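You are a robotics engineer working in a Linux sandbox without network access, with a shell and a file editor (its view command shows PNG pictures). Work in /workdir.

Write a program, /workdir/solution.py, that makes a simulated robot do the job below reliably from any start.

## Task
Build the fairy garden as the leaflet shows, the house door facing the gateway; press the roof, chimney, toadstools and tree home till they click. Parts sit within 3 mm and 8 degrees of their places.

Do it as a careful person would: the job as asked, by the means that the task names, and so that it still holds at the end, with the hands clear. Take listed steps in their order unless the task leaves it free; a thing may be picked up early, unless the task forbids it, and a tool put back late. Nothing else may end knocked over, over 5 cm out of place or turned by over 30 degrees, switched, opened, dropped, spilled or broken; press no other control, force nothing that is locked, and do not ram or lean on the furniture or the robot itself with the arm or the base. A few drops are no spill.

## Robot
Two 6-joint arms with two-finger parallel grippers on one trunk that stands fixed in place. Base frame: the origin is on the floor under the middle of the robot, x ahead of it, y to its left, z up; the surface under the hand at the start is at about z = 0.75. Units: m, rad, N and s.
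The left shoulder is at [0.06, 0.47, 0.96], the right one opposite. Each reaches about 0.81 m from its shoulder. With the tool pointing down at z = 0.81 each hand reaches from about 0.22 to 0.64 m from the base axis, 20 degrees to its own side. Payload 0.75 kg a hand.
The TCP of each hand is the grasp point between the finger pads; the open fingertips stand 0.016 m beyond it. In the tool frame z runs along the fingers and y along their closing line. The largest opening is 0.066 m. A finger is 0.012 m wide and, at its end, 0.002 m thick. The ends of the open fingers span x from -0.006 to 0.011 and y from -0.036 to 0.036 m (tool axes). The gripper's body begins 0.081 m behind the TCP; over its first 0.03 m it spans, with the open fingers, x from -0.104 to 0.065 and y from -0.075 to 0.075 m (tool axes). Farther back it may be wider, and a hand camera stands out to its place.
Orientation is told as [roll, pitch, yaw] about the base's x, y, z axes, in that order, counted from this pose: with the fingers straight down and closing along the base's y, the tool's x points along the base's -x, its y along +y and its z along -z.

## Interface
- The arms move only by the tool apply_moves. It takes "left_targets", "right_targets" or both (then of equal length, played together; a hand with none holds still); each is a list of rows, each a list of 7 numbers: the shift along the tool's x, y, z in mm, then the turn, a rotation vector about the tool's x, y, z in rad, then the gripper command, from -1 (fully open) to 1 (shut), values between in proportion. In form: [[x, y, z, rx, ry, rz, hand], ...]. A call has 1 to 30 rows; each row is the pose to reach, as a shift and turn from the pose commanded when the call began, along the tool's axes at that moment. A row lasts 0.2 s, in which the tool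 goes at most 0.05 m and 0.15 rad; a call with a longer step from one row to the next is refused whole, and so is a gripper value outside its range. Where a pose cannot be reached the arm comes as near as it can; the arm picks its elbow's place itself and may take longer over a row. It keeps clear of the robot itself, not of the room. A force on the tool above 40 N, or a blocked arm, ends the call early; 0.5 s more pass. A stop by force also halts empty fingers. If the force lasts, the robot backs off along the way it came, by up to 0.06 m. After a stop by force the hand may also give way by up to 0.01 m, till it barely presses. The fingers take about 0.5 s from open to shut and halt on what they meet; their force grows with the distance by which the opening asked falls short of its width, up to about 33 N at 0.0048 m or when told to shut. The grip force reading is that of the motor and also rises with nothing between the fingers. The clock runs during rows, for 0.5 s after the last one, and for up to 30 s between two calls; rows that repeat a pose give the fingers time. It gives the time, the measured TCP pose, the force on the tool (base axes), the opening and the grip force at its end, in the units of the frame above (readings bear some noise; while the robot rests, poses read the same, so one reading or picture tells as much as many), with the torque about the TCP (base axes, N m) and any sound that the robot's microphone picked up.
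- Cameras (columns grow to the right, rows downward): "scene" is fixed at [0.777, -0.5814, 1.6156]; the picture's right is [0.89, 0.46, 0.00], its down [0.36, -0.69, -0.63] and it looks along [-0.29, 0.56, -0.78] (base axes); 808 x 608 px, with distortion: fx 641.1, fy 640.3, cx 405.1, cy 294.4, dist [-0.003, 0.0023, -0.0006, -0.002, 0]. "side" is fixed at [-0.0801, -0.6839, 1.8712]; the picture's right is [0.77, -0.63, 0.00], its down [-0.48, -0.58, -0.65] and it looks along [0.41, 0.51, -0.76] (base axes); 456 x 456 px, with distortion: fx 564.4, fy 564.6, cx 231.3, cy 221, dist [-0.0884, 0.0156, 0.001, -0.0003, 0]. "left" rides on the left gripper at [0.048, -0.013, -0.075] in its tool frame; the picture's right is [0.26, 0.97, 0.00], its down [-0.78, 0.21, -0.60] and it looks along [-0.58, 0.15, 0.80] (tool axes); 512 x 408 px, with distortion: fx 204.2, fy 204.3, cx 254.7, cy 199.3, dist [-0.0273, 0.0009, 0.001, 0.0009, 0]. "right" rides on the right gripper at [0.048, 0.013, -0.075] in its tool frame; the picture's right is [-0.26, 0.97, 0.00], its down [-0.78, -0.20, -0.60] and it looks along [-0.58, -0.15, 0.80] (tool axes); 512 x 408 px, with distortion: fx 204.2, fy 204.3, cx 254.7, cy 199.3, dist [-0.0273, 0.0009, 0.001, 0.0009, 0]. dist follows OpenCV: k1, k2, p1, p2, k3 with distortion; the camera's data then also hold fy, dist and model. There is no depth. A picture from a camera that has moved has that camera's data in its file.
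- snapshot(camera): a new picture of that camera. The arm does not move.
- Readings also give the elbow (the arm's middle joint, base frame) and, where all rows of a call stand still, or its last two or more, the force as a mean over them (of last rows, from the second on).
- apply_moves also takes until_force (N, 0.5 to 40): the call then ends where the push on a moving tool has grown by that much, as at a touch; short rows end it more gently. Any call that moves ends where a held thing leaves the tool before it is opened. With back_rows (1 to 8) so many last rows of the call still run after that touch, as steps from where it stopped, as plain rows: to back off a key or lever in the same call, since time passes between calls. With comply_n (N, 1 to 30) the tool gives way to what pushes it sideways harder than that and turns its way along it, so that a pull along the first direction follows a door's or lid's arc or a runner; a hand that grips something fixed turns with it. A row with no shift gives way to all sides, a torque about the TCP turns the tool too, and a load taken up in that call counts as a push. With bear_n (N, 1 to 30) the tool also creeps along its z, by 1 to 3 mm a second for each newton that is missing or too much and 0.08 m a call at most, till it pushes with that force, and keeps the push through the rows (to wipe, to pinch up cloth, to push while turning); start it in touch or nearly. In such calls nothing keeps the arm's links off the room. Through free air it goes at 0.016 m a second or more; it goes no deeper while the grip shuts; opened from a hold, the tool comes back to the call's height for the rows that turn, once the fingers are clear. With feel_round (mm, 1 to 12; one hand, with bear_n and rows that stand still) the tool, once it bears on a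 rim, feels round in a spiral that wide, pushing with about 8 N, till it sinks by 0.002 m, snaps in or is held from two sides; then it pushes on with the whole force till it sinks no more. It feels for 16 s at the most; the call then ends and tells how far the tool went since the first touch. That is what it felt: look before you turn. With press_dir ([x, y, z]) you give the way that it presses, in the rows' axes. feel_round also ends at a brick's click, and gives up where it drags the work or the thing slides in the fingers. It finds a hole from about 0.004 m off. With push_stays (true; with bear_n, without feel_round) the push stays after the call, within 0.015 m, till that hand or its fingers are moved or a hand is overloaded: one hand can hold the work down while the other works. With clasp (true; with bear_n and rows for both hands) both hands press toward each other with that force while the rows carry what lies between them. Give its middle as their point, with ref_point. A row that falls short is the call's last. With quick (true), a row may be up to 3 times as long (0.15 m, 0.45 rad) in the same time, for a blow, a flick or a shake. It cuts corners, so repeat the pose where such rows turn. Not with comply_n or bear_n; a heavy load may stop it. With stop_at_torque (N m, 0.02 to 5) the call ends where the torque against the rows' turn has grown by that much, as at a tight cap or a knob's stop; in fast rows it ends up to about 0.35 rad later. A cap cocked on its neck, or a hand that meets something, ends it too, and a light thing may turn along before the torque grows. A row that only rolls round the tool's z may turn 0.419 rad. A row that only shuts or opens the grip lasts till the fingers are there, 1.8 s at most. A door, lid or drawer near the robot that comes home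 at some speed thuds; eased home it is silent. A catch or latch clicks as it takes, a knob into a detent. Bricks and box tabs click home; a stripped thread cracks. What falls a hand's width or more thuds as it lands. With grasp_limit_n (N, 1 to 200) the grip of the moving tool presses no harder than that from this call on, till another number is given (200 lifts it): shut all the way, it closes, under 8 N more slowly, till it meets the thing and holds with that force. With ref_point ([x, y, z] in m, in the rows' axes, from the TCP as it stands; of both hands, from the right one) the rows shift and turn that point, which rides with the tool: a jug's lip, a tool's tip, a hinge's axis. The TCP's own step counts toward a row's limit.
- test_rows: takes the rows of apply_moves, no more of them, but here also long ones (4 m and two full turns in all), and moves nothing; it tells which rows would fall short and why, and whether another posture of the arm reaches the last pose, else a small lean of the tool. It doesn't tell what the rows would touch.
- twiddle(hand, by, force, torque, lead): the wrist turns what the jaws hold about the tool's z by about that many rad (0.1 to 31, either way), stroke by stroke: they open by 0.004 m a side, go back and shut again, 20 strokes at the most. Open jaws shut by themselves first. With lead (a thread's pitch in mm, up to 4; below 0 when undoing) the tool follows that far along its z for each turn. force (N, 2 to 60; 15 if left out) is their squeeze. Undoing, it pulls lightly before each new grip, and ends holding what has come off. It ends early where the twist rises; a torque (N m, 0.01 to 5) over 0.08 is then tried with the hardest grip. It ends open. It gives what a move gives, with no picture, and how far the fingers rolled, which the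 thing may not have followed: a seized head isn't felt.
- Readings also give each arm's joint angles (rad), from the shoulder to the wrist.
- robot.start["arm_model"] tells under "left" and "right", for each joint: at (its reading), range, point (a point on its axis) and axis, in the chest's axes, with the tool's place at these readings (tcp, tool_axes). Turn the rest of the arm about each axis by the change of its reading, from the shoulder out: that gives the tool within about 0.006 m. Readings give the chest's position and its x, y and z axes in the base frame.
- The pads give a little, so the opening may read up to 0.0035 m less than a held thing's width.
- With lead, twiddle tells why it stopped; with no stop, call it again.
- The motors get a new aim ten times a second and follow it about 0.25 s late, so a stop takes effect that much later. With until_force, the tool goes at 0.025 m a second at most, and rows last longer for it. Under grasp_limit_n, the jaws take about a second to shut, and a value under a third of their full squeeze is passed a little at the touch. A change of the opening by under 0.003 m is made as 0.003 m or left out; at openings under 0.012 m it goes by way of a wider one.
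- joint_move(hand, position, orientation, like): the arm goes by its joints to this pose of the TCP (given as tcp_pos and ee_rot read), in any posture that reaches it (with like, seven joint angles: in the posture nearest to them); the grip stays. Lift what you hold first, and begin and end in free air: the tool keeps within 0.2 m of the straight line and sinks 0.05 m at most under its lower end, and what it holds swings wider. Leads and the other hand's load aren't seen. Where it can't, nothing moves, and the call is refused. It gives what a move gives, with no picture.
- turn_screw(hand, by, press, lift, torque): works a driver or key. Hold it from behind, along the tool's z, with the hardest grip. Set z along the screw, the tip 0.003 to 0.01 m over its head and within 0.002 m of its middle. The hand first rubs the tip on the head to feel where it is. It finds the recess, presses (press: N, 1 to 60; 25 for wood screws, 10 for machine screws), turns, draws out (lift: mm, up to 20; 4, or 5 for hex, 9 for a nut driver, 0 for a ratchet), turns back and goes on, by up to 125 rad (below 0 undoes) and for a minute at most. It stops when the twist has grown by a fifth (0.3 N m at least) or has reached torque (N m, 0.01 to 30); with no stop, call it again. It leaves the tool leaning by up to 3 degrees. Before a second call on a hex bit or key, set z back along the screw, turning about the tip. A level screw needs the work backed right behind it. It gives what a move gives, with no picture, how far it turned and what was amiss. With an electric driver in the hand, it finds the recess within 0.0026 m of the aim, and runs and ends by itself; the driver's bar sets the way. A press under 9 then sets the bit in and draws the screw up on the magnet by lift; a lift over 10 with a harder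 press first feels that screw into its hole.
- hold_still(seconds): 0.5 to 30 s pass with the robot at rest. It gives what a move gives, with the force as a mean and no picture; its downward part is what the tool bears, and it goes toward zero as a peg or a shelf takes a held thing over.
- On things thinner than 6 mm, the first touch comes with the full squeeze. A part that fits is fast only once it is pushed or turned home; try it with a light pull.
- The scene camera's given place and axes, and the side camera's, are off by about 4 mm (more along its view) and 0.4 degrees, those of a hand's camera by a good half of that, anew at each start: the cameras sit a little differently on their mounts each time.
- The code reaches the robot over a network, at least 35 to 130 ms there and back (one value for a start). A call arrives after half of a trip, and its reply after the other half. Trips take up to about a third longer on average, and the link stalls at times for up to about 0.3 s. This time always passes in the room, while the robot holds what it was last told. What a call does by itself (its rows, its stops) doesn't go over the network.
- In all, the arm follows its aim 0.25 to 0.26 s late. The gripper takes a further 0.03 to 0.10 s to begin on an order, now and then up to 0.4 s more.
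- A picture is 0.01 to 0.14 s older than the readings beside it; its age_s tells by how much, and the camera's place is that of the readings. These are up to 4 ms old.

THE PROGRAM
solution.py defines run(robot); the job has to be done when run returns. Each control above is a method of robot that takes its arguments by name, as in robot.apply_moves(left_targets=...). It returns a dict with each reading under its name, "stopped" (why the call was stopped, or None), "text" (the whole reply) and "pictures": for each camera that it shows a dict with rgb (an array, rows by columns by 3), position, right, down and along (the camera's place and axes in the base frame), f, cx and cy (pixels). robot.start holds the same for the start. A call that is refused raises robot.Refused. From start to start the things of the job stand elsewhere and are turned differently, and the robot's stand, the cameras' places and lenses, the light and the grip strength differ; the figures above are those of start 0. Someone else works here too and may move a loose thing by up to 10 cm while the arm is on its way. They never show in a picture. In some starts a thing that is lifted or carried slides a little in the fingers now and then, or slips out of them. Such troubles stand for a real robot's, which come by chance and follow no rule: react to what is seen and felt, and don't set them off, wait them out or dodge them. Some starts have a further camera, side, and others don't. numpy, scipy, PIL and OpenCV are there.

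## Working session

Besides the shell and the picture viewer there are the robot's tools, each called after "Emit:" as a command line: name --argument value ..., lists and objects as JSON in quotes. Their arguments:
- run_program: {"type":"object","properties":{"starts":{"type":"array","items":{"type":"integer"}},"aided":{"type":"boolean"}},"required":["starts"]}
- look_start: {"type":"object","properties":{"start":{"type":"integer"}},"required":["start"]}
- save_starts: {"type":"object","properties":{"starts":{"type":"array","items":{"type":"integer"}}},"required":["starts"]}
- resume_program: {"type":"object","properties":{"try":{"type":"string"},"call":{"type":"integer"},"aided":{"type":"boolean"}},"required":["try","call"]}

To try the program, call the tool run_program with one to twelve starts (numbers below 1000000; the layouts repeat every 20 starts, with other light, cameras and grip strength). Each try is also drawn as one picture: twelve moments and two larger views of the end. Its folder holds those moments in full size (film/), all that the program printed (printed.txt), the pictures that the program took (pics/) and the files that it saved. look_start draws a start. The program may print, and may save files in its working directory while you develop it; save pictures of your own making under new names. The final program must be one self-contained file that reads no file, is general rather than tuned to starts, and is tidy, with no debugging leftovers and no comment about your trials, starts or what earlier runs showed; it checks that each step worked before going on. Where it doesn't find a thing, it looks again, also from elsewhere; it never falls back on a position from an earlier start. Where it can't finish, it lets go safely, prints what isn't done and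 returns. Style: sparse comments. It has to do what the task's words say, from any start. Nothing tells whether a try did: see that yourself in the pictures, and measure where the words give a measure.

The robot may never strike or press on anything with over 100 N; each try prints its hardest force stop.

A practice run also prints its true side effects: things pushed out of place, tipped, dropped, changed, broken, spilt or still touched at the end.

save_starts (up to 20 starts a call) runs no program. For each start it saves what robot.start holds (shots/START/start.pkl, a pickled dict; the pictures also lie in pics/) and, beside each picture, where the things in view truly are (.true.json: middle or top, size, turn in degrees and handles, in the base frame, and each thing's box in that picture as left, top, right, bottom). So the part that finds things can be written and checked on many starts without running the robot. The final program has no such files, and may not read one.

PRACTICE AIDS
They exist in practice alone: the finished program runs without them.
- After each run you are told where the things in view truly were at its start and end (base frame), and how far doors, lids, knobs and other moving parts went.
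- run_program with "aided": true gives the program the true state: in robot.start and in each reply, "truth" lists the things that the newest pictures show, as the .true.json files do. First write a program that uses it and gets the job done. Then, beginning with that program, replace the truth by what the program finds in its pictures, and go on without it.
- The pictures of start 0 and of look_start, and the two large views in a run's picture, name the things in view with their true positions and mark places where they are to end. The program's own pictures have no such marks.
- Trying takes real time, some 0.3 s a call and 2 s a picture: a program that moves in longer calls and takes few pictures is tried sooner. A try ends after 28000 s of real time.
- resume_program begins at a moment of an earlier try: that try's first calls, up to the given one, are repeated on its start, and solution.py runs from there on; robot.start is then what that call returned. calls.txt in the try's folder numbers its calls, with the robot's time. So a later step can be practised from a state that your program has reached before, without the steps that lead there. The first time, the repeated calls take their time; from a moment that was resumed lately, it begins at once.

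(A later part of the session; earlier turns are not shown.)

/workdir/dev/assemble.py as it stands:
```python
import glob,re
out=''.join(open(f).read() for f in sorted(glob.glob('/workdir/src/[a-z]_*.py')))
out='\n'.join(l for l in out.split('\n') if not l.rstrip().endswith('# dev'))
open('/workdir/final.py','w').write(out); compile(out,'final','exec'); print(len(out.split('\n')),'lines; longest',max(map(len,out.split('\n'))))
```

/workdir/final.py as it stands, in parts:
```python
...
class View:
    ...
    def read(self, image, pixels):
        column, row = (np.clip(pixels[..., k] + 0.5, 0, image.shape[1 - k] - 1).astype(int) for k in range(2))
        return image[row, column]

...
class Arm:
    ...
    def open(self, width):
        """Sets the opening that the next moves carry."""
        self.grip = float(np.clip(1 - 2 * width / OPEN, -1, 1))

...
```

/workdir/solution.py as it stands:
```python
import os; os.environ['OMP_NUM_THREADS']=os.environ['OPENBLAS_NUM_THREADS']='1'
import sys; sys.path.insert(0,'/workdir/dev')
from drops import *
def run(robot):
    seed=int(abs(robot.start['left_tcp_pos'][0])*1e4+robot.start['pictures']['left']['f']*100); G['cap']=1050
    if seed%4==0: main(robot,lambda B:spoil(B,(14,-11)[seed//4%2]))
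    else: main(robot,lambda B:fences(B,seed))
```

```bash
cd /workdir && cat src/h_job.py src/j_build.py
```

```text
# ---------------------------------------------------------------- both arms among the things

class Thing:
    """Its seat is its pose on its base: another thing, an arm, or None for the room."""

    def __init__(self, name, shape, kind=None, clicks=False):
        self.name, self.shape, self.kind, self.clicks = name, shape, kind, clicks
        self.base = self.seat = self.gripped = self.last = None
        self.clicked = self.checked = self.askew = self.awry = self.missed = False
        self.ends, self.pressed = 0.0, 0

    @property
    def pose(self):
        return self.base.pose @ self.seat if self.base else self.seat

    @property
    def root(self):
        return self.base.root if isinstance(self.base, Thing) else self

    @property
    def home(self):
        """A part that stays silent under two hard presses and is seen right down had clicked before."""
        return self.checked and (self.clicked or not self.clicks or self.pressed > 1)

    def doubt(self, shift, turning, axes=np.eye(3)):
        """Its twists if it may be so many mm and degrees off."""
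        return spread(np.multiply(shift, MM), np.radians(turning), self.pose[:3, :3] @ self.shape.middle, axes)

    def settle(self, pose, base=None):
        self.base, self.seat = base, inverse(base.pose) @ pose if base else pose

    def lose(self):
        if self.root.seat is not None:
            self.last = self.middle
        self.settle(None)

    def reversed(self, pose):
        """The pose with a stalk's two ends swapped."""
        return pose @ frame(about(X, np.pi), 2 * self.shape.pieces[1].mean(0))

    @property
    def middle(self):
        return place(self.pose, self.shape.middle)[0]

    @property
    def corners(self):
        return place(self.pose, self.shape.corners)


def sloping(elevation, azimuth=None):
    """Rates lines of sight by how far they are from this slope and bearing."""
    def dislike(rays):
        aside = 0 if azimuth is None else wrap(heading(rays) - azimuth)
        return 4 * (np.arcsin(-rays[:, 2]) - elevation) ** 2 + 2 * aside ** 2
    return dislike


def crosswise(bearing):
    """Prefers low lines of sight square to the bearing."""
    return lambda rays: sloping(0.55)(rays) + 4 * np.cos(heading(rays) - bearing) ** 2


class Hands:
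    def __init__(self, robot):
        self.robot = robot
        self.arms = {hand: Arm(robot, hand) for hand in HANDS}
        self.things, self.tried = [], []

    def other(self, arm):
        return self.arms[HANDS[arm.hand == "left"]]

    def nearest(self, spot):
        return self.arms[HANDS[int(spot[1] < 0)]]

    def known(self, *without):
        return [thing for thing in self.things if thing.root.seat is not None and thing not in without]

    def others(self, *without):
        return [(thing.shape, thing.pose) for thing in self.known(*without)]

    def room(self, *without, reserved=()):
        return Room([*reserved, *(place(thing.pose, solid) for thing in self.known(*without)
                                  if not isinstance(thing.base, Arm) for solid in thing.shape.solids)], self.tried)

    def held(self, arm):
        return [thing for thing in self.things if thing.base is arm]

    def load(self, arm):
        return np.vstack([np.zeros((0, 3))] + [place(thing.seat, thing.shape.corners[::2]) for thing in self.held(arm)])

    def neighbour(self, arm):
        other = self.other(arm)
        return cKDTree(bulk(other.hand, other.joints, other.width, self.load(other)))

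    def travel(self, arm, goal, most=np.inf):
        """Goes to these joint angles, unless the way there is riskier than most."""
        if not np.all(np.isfinite(goal)):
            raise Mishap("out of reach")
        if norm(goal - arm.joints) > 0.06:
            risk, path = route(arm, goal, self.room(), self.neighbour(arm), self.load(arm))
            log("  risk", arm.hand, risk, len(path), risk > most) if risk > 1 else None  # dev
            if risk > most:
                return False
            arm.bias = np.zeros(6)
            arm.follow(path)
        return True

    def park(self, arm):
        self.travel(arm, PARKED[arm.hand])

    def look(self, arm):
        picture = self.robot.snapshot(camera=arm.hand)["pictures"][arm.hand]
        readings = solve(arm.hand, camera_pose(picture) @ inverse(arm.mount))
        view = View(picture, arm.camera(readings), arm.screens()[:2] + self.other(arm).screens() + [PLATE])
        view.arm, view.readings = arm, readings
        looked(view)  # dev
        return view

    @staticmethod
    def renew(view):
        """Brings the camera's pose in line with what is now known of its arm."""
        view.move(view.arm.camera(view.readings), riding=2)

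    def vantage(self, arm, points, distance, dislike, without=()):
        """Moves the hand's camera to where it sees the points well; dislike rates the lines of sight."""
        azimuth, tilt, lean, away = np.array(list(product(np.arange(24) * np.pi / 12, np.arange(-0.5, 1.1, 0.2),
                                                          (0.15, 0.3, 0.45, 0.7), distance * np.array([1, 1.2, 1.5, 2])))).T
        tools = pointing(np.zeros(3), azimuth, tilt)
        rays = np.einsum("nij,nj->ni", tools[:, :3, :3], np.c_[-np.sin(lean), 0 * lean, np.cos(lean)])
        eyes = points.mean(0) - rays * away[:, None]
        q = solve(arm.hand, shifted(tools, eyes - tools[:, :3, :3] @ arm.mount[:3, 3]))
        cost = (strain(q) + 3 * np.log(away / distance) + dislike(rays) + 2 * np.abs(lean - 0.33)
                + 0.15 * np.nan_to_num(norm(q - arm.joints)))
        order = np.argsort(cost)[:min(600, np.isfinite(cost).sum())]
        cloud = bulk(arm.hand, q[order], OPEN, every=5)
        clear = ((self.room().sunk(cloud)[..., 2].max(1) < -20)
                 & np.isinf(self.neighbour(arm).query(cloud, distance_upper_bound=0.04)[0].min(1)))
        screens, order = self.others(*without) + self.other(arm).screens() + [PLATE], order[clear][:80]
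        cost = cost[order] + [8 * screened(eyes[k], points, screens).mean() for k in order]
        for _ in range(4):
            if np.isfinite(cost).any():
                goal = q[order[cost.argmin()]]
                if not self.held(arm):
                    arm.open(OPEN)
                if self.travel(arm, goal, 30):
                    return True
                cost[norm(q[order] - goal) < 0.6] = np.inf
        return False

    def refit(self, thing, views, shift, turning, axes=np.eye(3), pose=None):
        """Fits a thing that may be so many mm and degrees off."""
        pose = thing.pose if pose is None else pose
        basis = spread(np.multiply(shift, MM), np.radians(turning), pose[:3, :3] @ thing.shape.middle, axes)
        fit = seek(thing.shape, pose, basis, views, self.others(thing))
        fitted(thing, views, pose, fit)  # dev
        return fit


# ---------------------------------------------------------------- building

BAY = np.array([0.365, 0.02, TABLE])
SPOTS = box(np.arange(0.27, 0.62, 0.03), np.arange(-0.33, 0.42, 0.03), [TABLE])
EASY = 5.0
SEARCH = level(np.vstack([np.zeros((3, 2)), polygon(1.2, 4), polygon(2.2, 6, phase=0.5)]), 0) * MM


def lane_gap(points, start, end):
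    """How near the points come to the level line from start to end."""
    way = (end - start)[:2]
    offsets = (points - start)[:, :2]
    return norm(offsets - np.outer(np.clip(offsets @ way / max(way @ way, 1e-9), 0, 1), way)).min()


class Builder(Scout):
    def __init__(self, robot):
        super().__init__(robot)
        self.moored, self.upset = None, False

    # ------------------------------------------------------------ planning

    def spots(self, part, room, rest):
        """Poses in which the part could be laid down that way, on a few roomy spots."""
        radii = np.maximum(part.shape.radius + np.array([-0.04, -0.025, -0.01, 0.01, 0.03, 0.05]), 0)
        rings = lathe(*product(radii, [0]), sides=16)
        taken = (room.sunk(SPOTS[:, None] + rings)[..., 2] > 0).reshape(len(SPOTS), len(radii), -1).mean(2)
        cost = taken @ (300, 300, 300, 100, 3, 2) + 3 * norm((SPOTS - BAY) * (1, 0.5, 0)) + norm(SPOTS - part.middle)
        for _ in range(7):
            spot = SPOTS[cost.argmin()]
            if cost.min() < 6:
                yield from yawed(spot, rest, np.pi / 8, part.kind.period(rest) or 0.1)
            cost[norm(SPOTS - spot) < 0.08] = np.inf

    def plan(self, part, goal, reserved=()):
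        """The part's next move: to its goal or, if that is awkward, to a spot on the table from where it is easier."""
        kind, room = part.kind, self.room(part)

        def costs(pose):
            return {hand: grasp_costs(hand, kind, pose, room) for hand in HANDS}

        def best(taking, leaving):
            return min((plain_move(hand, kind, taking[hand], leaving[hand]) for hand in HANDS), key=lambda move: move.cost)

        taking = costs(part.pose)
        leaving = {hand: np.where(kind.grasps[2] < 1.5, cost, np.inf) for hand, cost in costs(goal).items()}
        move = best(taking, leaving)
        cost = np.inf if reserved else move.cost
        log("direct", part.name, move.hand, move.cost, *(f"{hand} {taking[hand].min():.1f} {leaving[hand].min():.1f}" for hand in HANDS))  # dev
        if cost > EASY:
            spots = list(self.spots(part, self.room(part, reserved=reserved), kind.rests[0]))
            if min(each.min() for each in taking.values()) > BLOCKED:
                wedged = min((wedged_move(hand, kind, part.pose, taking[hand], room) for hand in HANDS), key=lambda move: move.cost)
                log("  wedged", wedged.hand, wedged.cost, gap(np.eye(4), wedged.slant) / MM, wedged.width, wedged.opening)  # dev
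                if wedged.cost < min(each.min() for each in taking.values()):
                    cost, move, wedged.spots = 0, wedged, spots
            for pose in spots if cost else ():
                there = costs(pose)
                first = best(taking, there)
                total = first.cost + (0 if reserved else 2) + min(best(there, leaving).cost, BLOCKED / 2 if reserved else np.inf)
                if total < cost:
                    cost, move, first.spots = total, first, [pose]
            log("  via", move.hand, cost, move.cost, move.spots and move.spots[0][:3, 3] / MM)  # dev
            for hands in (HANDS, HANDS[::-1]) if not reserved else ():
                if taking[hands[0]].min() + leaving[hands[1]].min() + 8 < cost:
                    passing = passing_move(hands, kind, taking[hands[0]], leaving[hands[1]], room)
                    log("  passing", hands[0], passing.cost, passing.meeting and passing.meeting[0][:3, 3] / MM)  # dev
                    if passing.cost + 7 < cost:
                        cost, move = passing.cost + 7, passing
        if reserved and not move.spots and move.cost < BLOCKED:
            raise Mishap(f"there is no room to lay the {part.name} down")
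        return move

    def take(self, part, goal, reserved=()):
        """Finds the part, frees it if need be and picks it up; lays it down again if that is the plan."""
        if part.seat is None:
            self.search(part)
        for rakes_left in (4, 3, 2, 1, 0):
            if part.base is None and not self.study(part):
                raise Mishap(f"the {part.name} isn't where it was")
            move = self.plan(part, goal, reserved)
            if move.cost < BLOCKED or part.base or not rakes_left or not self.rake(part):
                break
        if move.cost > BLOCKED + 8 or reserved and not move.spots:
            raise Mishap(f"the {part.name} can't be gripped")
        self.pick(part, move)
        if move.spots:
            self.put(part, move.spots)
        elif move.meeting:
            self.hand_over(part, *move.meeting)

    # ------------------------------------------------------------ taking and leaving

    def hover(self, arm, tool, width):
        """Goes to a pose short of the tool's, with the fingers as wide as there is room for."""
        room, best = self.room(), (np.inf, None, None)
        self.tried.append(tool)
        for back, up, opening in product((BACK, 0.06), (0, 0.015, 0.035), (OPEN, (OPEN + width) / 2, width)):
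            pose = shifted(backed(tool, back), up * Z)
            near = np.clip(room.sunk(place(pose, skin(opening)))[:, 2].max() + 10, 0, None)
            cost = strain(solve(arm.hand, pose)) + 0.3 * near + 30 * (back + up + OPEN - opening)
            best = min(best, (cost, pose, opening), key=lambda option: option[0])
        if best[1] is None:
            raise Mishap("out of reach")
        if not self.held(self.other(arm)):
            self.park(self.other(arm))
        arm.open(best[2])
        self.travel(arm, solve(arm.hand, best[1]))

    def reach(self, arm, tool, opening):
        arm.fingers(opening)
        arm.go(backed(tool, 0.03), step=0.012, ease=(1,))
        arm.go(backed(tool, 0.012), step=0.009, learn=1)
        arm.approach(np.eye(4), tool, tool[:3, 2])

    def aim(self, arm, part, grasp, opening):
        """Hovers short of the grasp, corrects the arm by a look at the part and gives the part's pose."""
        self.hover(arm, part.pose @ grasp, opening)
        view = self.look(arm)
        fit = self.refit(part, [view], (4, 4, 3), np.multiply(self.freedom(part), 0.6))
        if fit.score < 0.45:
            if part.base is self.rack:
                if part.missed:
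                    part.lose()
                self.lost = part.missed = not part.missed
            raise Mishap(f"the {part.name} has moved")
        seen = place(fit.pose, part.shape.middle)[0]
        shift, sight = part.middle - seen, seen - view.eye
        # the apparent size tells the height less well than the arm does, save for a roof that may stand on its block
        trusted = shift[2] if part.kind is ROOF else np.clip(shift[2] / 2, -2.5 * MM, 2.5 * MM)
        arm.correct(frame(pos=shift - (shift[2] - trusted) * sight / sight[2]))
        log("  aim", fit.score, shift / MM)  # dev
        return shifted(fit.pose, shift)

    def rake(self, part):
        """Draws a part away from what it lies against with the shut fingertips, if they get at it."""
        cost, hand, tool, way = raking(part.shape, part.pose, self.room(part))
        log("rake", hand, cost, way, (place(tool, np.array([PAD, 0, TIP]))[0] - part.middle) / MM)  # dev
        if cost > BLOCKED + 8:
            return False
        arm, grasp = self.arms[hand], inverse(part.pose) @ tool
        self.reach(arm, self.aim(arm, part, grasp, 0) @ grasp, 0)
        arm.go(shifted(arm.pose, 0.02 * way), step=0.003, learn=0)
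        arm.go(shifted(arm.pose, 0.03 * Z), step=0.01)
        part.settle(shifted(part.pose, 0.012 * way))
        return True

    def grip(self, part, move, pose):
        """Shuts the fingers on the part, which is at this pose."""
        arm, tool = self.arms[move.hand], pose @ move.grasp
        flat = part.corners[:, 2].max() < TABLE + 0.009
        self.reach(arm, shifted(tool @ move.slant, -1.5 * MM * flat * Z), move.opening)
< truncated lines 313-412 >
...ng), key=lambda option: option[0])
        _, spot, blocking = best
        log("bay", start / MM, spot / MM, best[0], [thing.name for thing in blocking])  # dev
        if spot is not start:
            end = shifted(self.saucer.pose, spot - start)
            lane = [np.vstack([centre + lathe((0.145, 0.03)) for centre in (start, spot)])]
            for part in blocking:
                self.take(part, end @ frame(pos=0.03 * Z), lane)
            self.drag(end)
        self.moored, self.astray = spot, True

    def drag(self, end):
        start = self.saucer.pose
        way, (side, tilt) = unit(end[:3, 3] - start[:3, 3]), np.array(list(product((1, -1), np.arange(-0.6, 0.65, 0.1)))).T
        grasps = (inverse(start) @ pointing(start[:3, 3] + 0.1234 * way + 0.0325 * Z, heading(way) + side * np.pi / 2, tilt)
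                  @ frame(pos=(-PAD, 0, 0.002 - TIP)))
        tools, room = np.array([start @ grasps, end @ grasps]), self.room(self.saucer)
        costs = np.array([tool_costs(hand, tools, 0.022, room).sum(0) + 1.5 * tilt ** 2 for hand in HANDS])
        if costs.min() == np.inf:
            raise Mishap("the saucer is out of reach")
        hand, best = np.unravel_index(costs.argmin(), costs.shape)
        arm, grasp = self.arms[HANDS[hand]], grasps[best]
        self.hover(arm, start @ grasp, 0.022)
        self.locate(arm)
        self.reach(arm, start @ grasp, 0.022)
        arm.close_in(0.006)
        arm.fingers(0)
        log("rim", arm.hand, costs.min(), arm.width / MM, gap(start @ grasp, arm.pose) / MM)  # dev
        try:
            for _ in range(2 if 2 * MM < arm.width < 10 * MM else 0):
                pull = np.clip(norm(gap(arm.pose, end @ grasp)[:2]) / MM, 0, 10)
                arm.go(end @ grasp, step=0.015, learn=0, forces=np.outer((0.5, 1), pull * way))
                log("  dragged", gap(end @ grasp, arm.pose) / MM, arm.force, arm.width / MM)  # dev
                if norm(gap(end @ grasp, arm.pose)[:2]) < 0.015:
                    break
        finally:
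            self.saucer.settle(shifted(start, gap(start @ grasp, arm.pose)[:3] * (1, 1, 0)))
            self.astray = True
            self.let_go(arm, 0.022)

    # ------------------------------------------------------------ fitting a part

    def measure_grip(self, part, views):
        """Finds how the part sits in the fingers; gives its doubt that is left, and whether it has turned."""
        arm, part.seat = part.base, part.gripped
        axes, slack, turned = arm.pose[:3, :3], ((2, 0.7, 2), (0.7, 1.2 if part.kind.steady else 3, 0.7)), False
        if part.kind is HOUSE:
            angle = self.door_turn(part, part.pose, views) or 0
            if abs(angle) > 0.08:
                part.gripped, turned = part.seat @ frame(about(Z, angle)), True
            part.seat, up = part.gripped, part.pose[:3, 2]
            axes, slack = np.c_[np.cross(axes[:, 1], up), axes[:, 1], up], (slack[0], (0.7, 1.2, 3))
        fit = self.refit(part, views[:1], *slack, axes)
        turned |= bool((fit.score < 0.65 or fit.surprise > 4) and self.regain(part, views))
        if part.kind in STALKS and part.ends < 0.3 and self.tell_ends(part, views):
            part.gripped, turned = part.seat, True
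        return part.doubt(*slack, axes), turned

    def sight(self, part, base, seat, cameras):
        """Measures where the held part is, and gives the true pose of its seat on the base."""
        arm, goal, views = part.base, base.pose @ seat, self.locate(*cameras)
        doubt, turned = self.measure_grip(part, views)
        found = self.triangulate(views, {part: doubt})
        pose, score = found[part]
        log("  in hand", round(score, 2), gap(part.pose, pose) @ np.kron(np.eye(2), arm.pose[:3, :3]) / MM, gap(base.pose, found[base][0])[:3] / MM)  # dev
        part.awry = score < (0.62 if part.kind.upright else 0.45)
        if part.awry:
            raise Mishap(f"the {part.name} has slipped in the fingers")
        part.settle(pose, arm)
        if np.any(np.abs(gap(part.gripped, part.seat)) > np.repeat((3.5 * MM, 0.07), 3)):
            part.gripped = part.seat
        if turned and self.berth(part, goal, 1)[1] > BLOCKED + 10:
            raise Mishap(f"the {part.name} has turned in the fingers")
        return found[base][0] @ seat

    def enter(self, part, base, seat, depth, cameras):
        """Tries gently for the hole, a little farther aside after each miss; gives how far the part is from home."""
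        arm = part.base
        goal = self.sight(part, base, seat, cameras)
        for aside in SEARCH:
            def over(height):
                return shifted(goal, aside + (depth + height * MM) * Z)

            for height in (22, 14):
                arm.go(over(height) @ inverse(part.seat), step=0.006, learn=1)
            arm.approach(part.seat, over(7))
            goal = self.sight(part, base, seat, cameras)
            off = gap(over(7), part.pose)
            if norm(off[:2]) > 3.5 * MM or norm(off[3:]) > 0.05 or off[2] < -4 * MM:
                log("  again", off / MM)  # dev
                continue
            arm.approach(part.seat, over(1))
            log("  at", aside[:2] / MM, gap(over(0), part.pose) / MM, report(self, part))  # dev
            for steer in (0.4, 0, 0):
                arm.creep(part.seat, over(0), -Z, STEP, steer)
            left = gap(goal, part.pose)[2]
            log("  in", gap(goal, part.pose) / MM, arm.force)  # dev
            if left < depth - 3 * MM or arm.clicks > 0:
                return left
            arm.go(shifted(arm.pose, 0.012 * Z), step=0.006)
        part.awry = True
        raise Mishap(f"the {part.name} doesn't go in")

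    def insert(self, part, base, seat, depth):
        arm, watcher = part.base, self.other(part.base)
        goal, cost = self.berth(part, base.pose @ seat)
        if part.awry or cost > BLOCKED + 8:
            return self.put(part)
        seat, entry = inverse(base.pose) @ goal, shifted(goal, depth * Z)
        self.park(watcher)
        self.travel(arm, solve(arm.hand, shifted(entry, 0.018 * Z) @ inverse(part.seat)))
        points = place(entry, lathe((0.008, 0.003), (0.008, 0.012), (0.02, 0.003), sides=6))
        bearing = heading(points.mean(0) - arm.camera(arm.q)[:3, 3])
        cameras = [arm, watcher][:1 + self.vantage(watcher, points, 0.15, crosswise(bearing), [part, base])]
        arm.clicks = 0
        left = self.enter(part, base, seat, depth, cameras)
        part.settle(base.pose @ seat, base)
        part.checked, part.pressed = False, 0
        arm.press(range(8, 28, 3) if part.clicks else [4], max(left, 0) + 3 * MM)
        self.let_go(arm, opening_for(arm.width + 2 * MM))
        part.clicked = arm.clicks > 0
        self.check(part, cameras)

    def inspect(self, part, views):
        """The fitted part's true pose, and how well it shows there."""
        pose, score = self.triangulate(views, {part: part.doubt((1, 1, 2), (1.5, 1.5, 3))})[part]
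        if part.kind is HOUSE:
            angle = self.door_turn(part, pose, views)
            pose, score = (pose, 0) if angle is None else (pose @ frame(about(Z, angle * (abs(angle) > 0.08))), score)
        log("  left", part.clicked, round(score, 2), gap(part.pose, pose) / MM, report(self, part))  # dev
        return pose, score

    def sits(self, part, views):
        """Whether the views show the part in its place, and its pose in them."""
        proud = 2.5 * MM if part.pressed > 1 and not part.clicked else 8 * MM
        limits = (3.5 * MM, proud, 0.15, np.inf) if part.clicks else (2.5 * MM, 2.5 * MM, 0.09, 0.05 if part.kind is HOUSE else 0.1)
        pose, score = self.inspect(part, views)
        shift, turning = place(pose, part.shape.middle)[0] - part.middle, gap(part.pose, pose)[3:]
        errors = norm(shift[:2]), shift[2], norm(turning[:2]), abs(turning[2]) * (not part.kind.round)
        return score > 0.55 and np.all(np.less(errors, limits)), pose

    def watch(self, points, distance, bearing, without):
        """Brings the cameras to two sides of the points; gives the arms that got there."""
        cameras = []
        for arm in self.arms.values():
            dislike = crosswise(bearing) if cameras else sloping(0.75, bearing)
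            cameras += [arm] * self.vantage(arm, points, distance, dislike, without)
        return cameras

    def check(self, part, cameras=()):
        """Makes sure that the part sits in its place, by more looks if need be; if not, it counts as loose again."""
        for aside in (0, -0.6, 0.7):
            if aside or not cameras:
                cameras = self.watch(part.corners[::3], 0.15, heading(part.middle - SHOULDER["left"]) + aside, [part])
            part.checked, pose = self.sits(part, self.locate(*cameras))
            if part.checked:
                return
        if not any(thing.base is part for thing in self.things):
            part.settle(pose)
            part.clicked, part.askew = False, True
        elif part.kind is HOUSE:
            self.twist(self.named["roof"], gap(pose, part.pose)[5])
        raise Mishap(f"the {part.name} doesn't sit right")

    def twist(self, roof, angle):
        """Turns the house in its socket by the roof."""
        room, slanting = self.room(roof), 30 * (1 + ROOF.grasps[0][..., 2, 2])
        move = min((plain_move(hand, ROOF, grasp_costs(hand, ROOF, roof.pose, room), slanting) for hand in HANDS),
                   key=lambda move: move.cost)
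        log("twist", np.degrees(angle), move.hand, move.cost)  # dev
        if abs(angle) > 0.04 and move.cost < BLOCKED and roof.home:
            arm = self.arms[move.hand]
            self.hover(arm, roof.pose @ move.grasp, move.opening)
            self.locate(arm)
            self.reach(arm, roof.pose @ move.grasp, move.opening)
            arm.close_in(move.width)
            arm.fingers(0)
            arm.go(roof.pose @ frame(about(Z, angle)) @ inverse(roof.pose) @ arm.pose, learn=0)
            self.let_go(arm, move.opening)

    def press_home(self, part):
        """Presses on the part's top with both fingertips."""
        corners, room = part.shape.corners, self.room(part)
        top = place(part.pose, corners[norm(corners[:, :2]) > 2.8 * MM, 2].max() * Z)[0]
        tools = pointing(top, *np.array(list(product(np.arange(24) * np.pi / 12, (-0.2, 0, 0.2)))).T) @ frame(pos=(-PAD, 0, -TIP))
        costs = np.array([tool_costs(hand, tools, 0.012, room) + 20 * (1 + tools[:, 2, 2]) for hand in HANDS])
        if costs.min() > BLOCKED:
            raise Mishap(f"the {part.name} can't be pressed")
        hand, best = np.unravel_index(costs.argmin(), costs.shape)
        arm = self.arms[HANDS[hand]]
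        self.hover(arm, tools[best], 0.007)
        seen = place(self.inspect(part, self.locate(arm))[0] @ inverse(part.pose), top)[0]
        self.reach(arm, shifted(tools[best], seen - top - MM * Z), 0.007)
        arm.clicks, part.checked = 0, False
        arm.press(range(8, 33, 4), 8 * MM)
        self.let_go(arm, 0.007)
        part.clicked, part.pressed = arm.clicks > 0, part.pressed + 1
        self.check(part, [arm])

    def install(self, part, base, seat, depth):
        for _ in range(7):
            self.mind_saucer()
            if isinstance(part.base, Arm):
                self.insert(part, base, seat, depth)
            elif part.base is not base:
                self.empty_hands()
                self.take(part, base.pose @ seat)
            elif not part.checked:
                self.check(part)
            elif not part.home:
                self.press_home(part)
            else:
                return
        raise Mishap(f"the {part.name} can't be brought home")

    def review(self):
        """Looks the whole garden over; a part that doesn't show in its place has to be checked again."""
        self.empty_hands()
        self.mind_saucer()
        capped = [thing.base for thing in self.things if thing.checked and thing.base.kind in STALKS]
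        doubted = [thing for thing in self.things if thing.checked and thing not in capped]
        for aside in (0.5, -0.5, 0):
            if doubted:
                bearing = heading(self.saucer.middle - SHOULDER["left"]) + aside
                views = self.locate(*self.watch(np.array([part.middle for part in doubted]), 0.2, bearing, doubted))
                doubted = [part for part in doubted if not self.sits(part, views)[0]]
        log("doubted", [part.name for part in doubted])  # dev
        for part in doubted:
            part.checked = False

    def empty_hands(self):
        for arm in self.arms.values():
            for part in self.held(arm):
                self.put(part)

    def recover(self):
        """Brings both hands clear after a mishap."""
        for arm in self.arms.values():
            arm.relax()
            for part in self.held(arm) if arm.width < 2 * MM else ():
                part.lose()
            if norm(arm.joints - PARKED[arm.hand]) > 0.2:
                if not self.held(arm):
                    arm.fingers(opening_for(arm.width))
                arm.follow(arm.between(arm.joints, raised(arm.hand, arm.joints, 0.03), 0.4))
        for arm in self.arms.values():
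            self.park(arm)

    def persist(self, tries, action, *arguments):
        for _ in range(tries):
            try:
                if self.upset:
                    self.recover()
                self.upset = False
                action(*arguments)
                return True
            except Mishap as mishap:
                log("MISHAP", mishap)  # dev
                self.upset = True
                self.lost |= "force" in str(mishap) or "blocked" in str(mishap)
        return False

    def begin(self):
        for arm in self.arms.values():
            arm.swing(forward(arm.hand, PARKED[arm.hand]))

    def undone(self):
        return [name for name, *_ in STEPS if not self.named[name].home]

    def build(self):
        for attempt in range(3 * self.persist(5, self.mind_saucer)):
            for name, _, base, seat, depth, _ in STEPS:
                if name in self.undone() and base not in self.undone():
                    checkpoint(self, name)  # dev
                    self.persist(4, self.install, self.named[name], self.named[base], seat, depth * MM)
            if attempt < 2:
                checkpoint(self, "review")  # dev
                self.persist(3, self.review)
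            if not self.undone():
                return

    def end(self):
        self.persist(3, self.empty_hands)
        for arm in self.arms.values():
            self.persist(3, self.park, arm)


def run(robot):
    cv2.setNumThreads(1)
    builder = Builder(robot)
    try:
        builder.persist(3, builder.begin)
        builder.build()
    finally:
        builder.end()
    undone = builder.undone()
    print("Not done: " + ", ".join(undone) if undone else "The garden is built.")
```

```bash
cd /workdir && python dev/assemble.py && grep -n "log(\|report(\|checkpoint\|fitted(\|looked(\|truth\|open(\"" final.py | head; cp solution.py dev/scenario_stub_035.py; cp final.py solution.py; cp final.py /tmp/final_036.py; python -c "
import ast,builtins,sys
src=open('solution.py').read()
import symtable
t=symtable.symtable(src,'s','exec')
top={s.get_name() for s in t.get_symbols() if s.is_assigned() or s.is_imported() or s.is_namespace()}
used=set()
def walk(x):
    for s in x.get_symbols():
        if s.is_global() and s.is_referenced(): used.add(s.get_name())
    for c in x.get_children(): walk(c)
walk(t)
print('undefined',[u for u in used if u not in top and not hasattr(builtins,u)])
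print('unused',[u for u in top if u not in used])
"
```

```text
2406 lines; longest 139
1173:    logs = np.log(cv2.GaussianBlur(view.image, (0, 0), 0.7) + 6) @ CHROMA.T
1494:        cost = (strain(q) + 3 * np.log(away / distance) + dislike(rays) + 2 * np.abs(lean - 0.33)
1547:    wall, shown = np.log(view.sample(pixels.reshape(*degrees.shape, 2)).clip(0) + 5), shown.reshape(degrees.shape)
undefined []
unused ['run']
```

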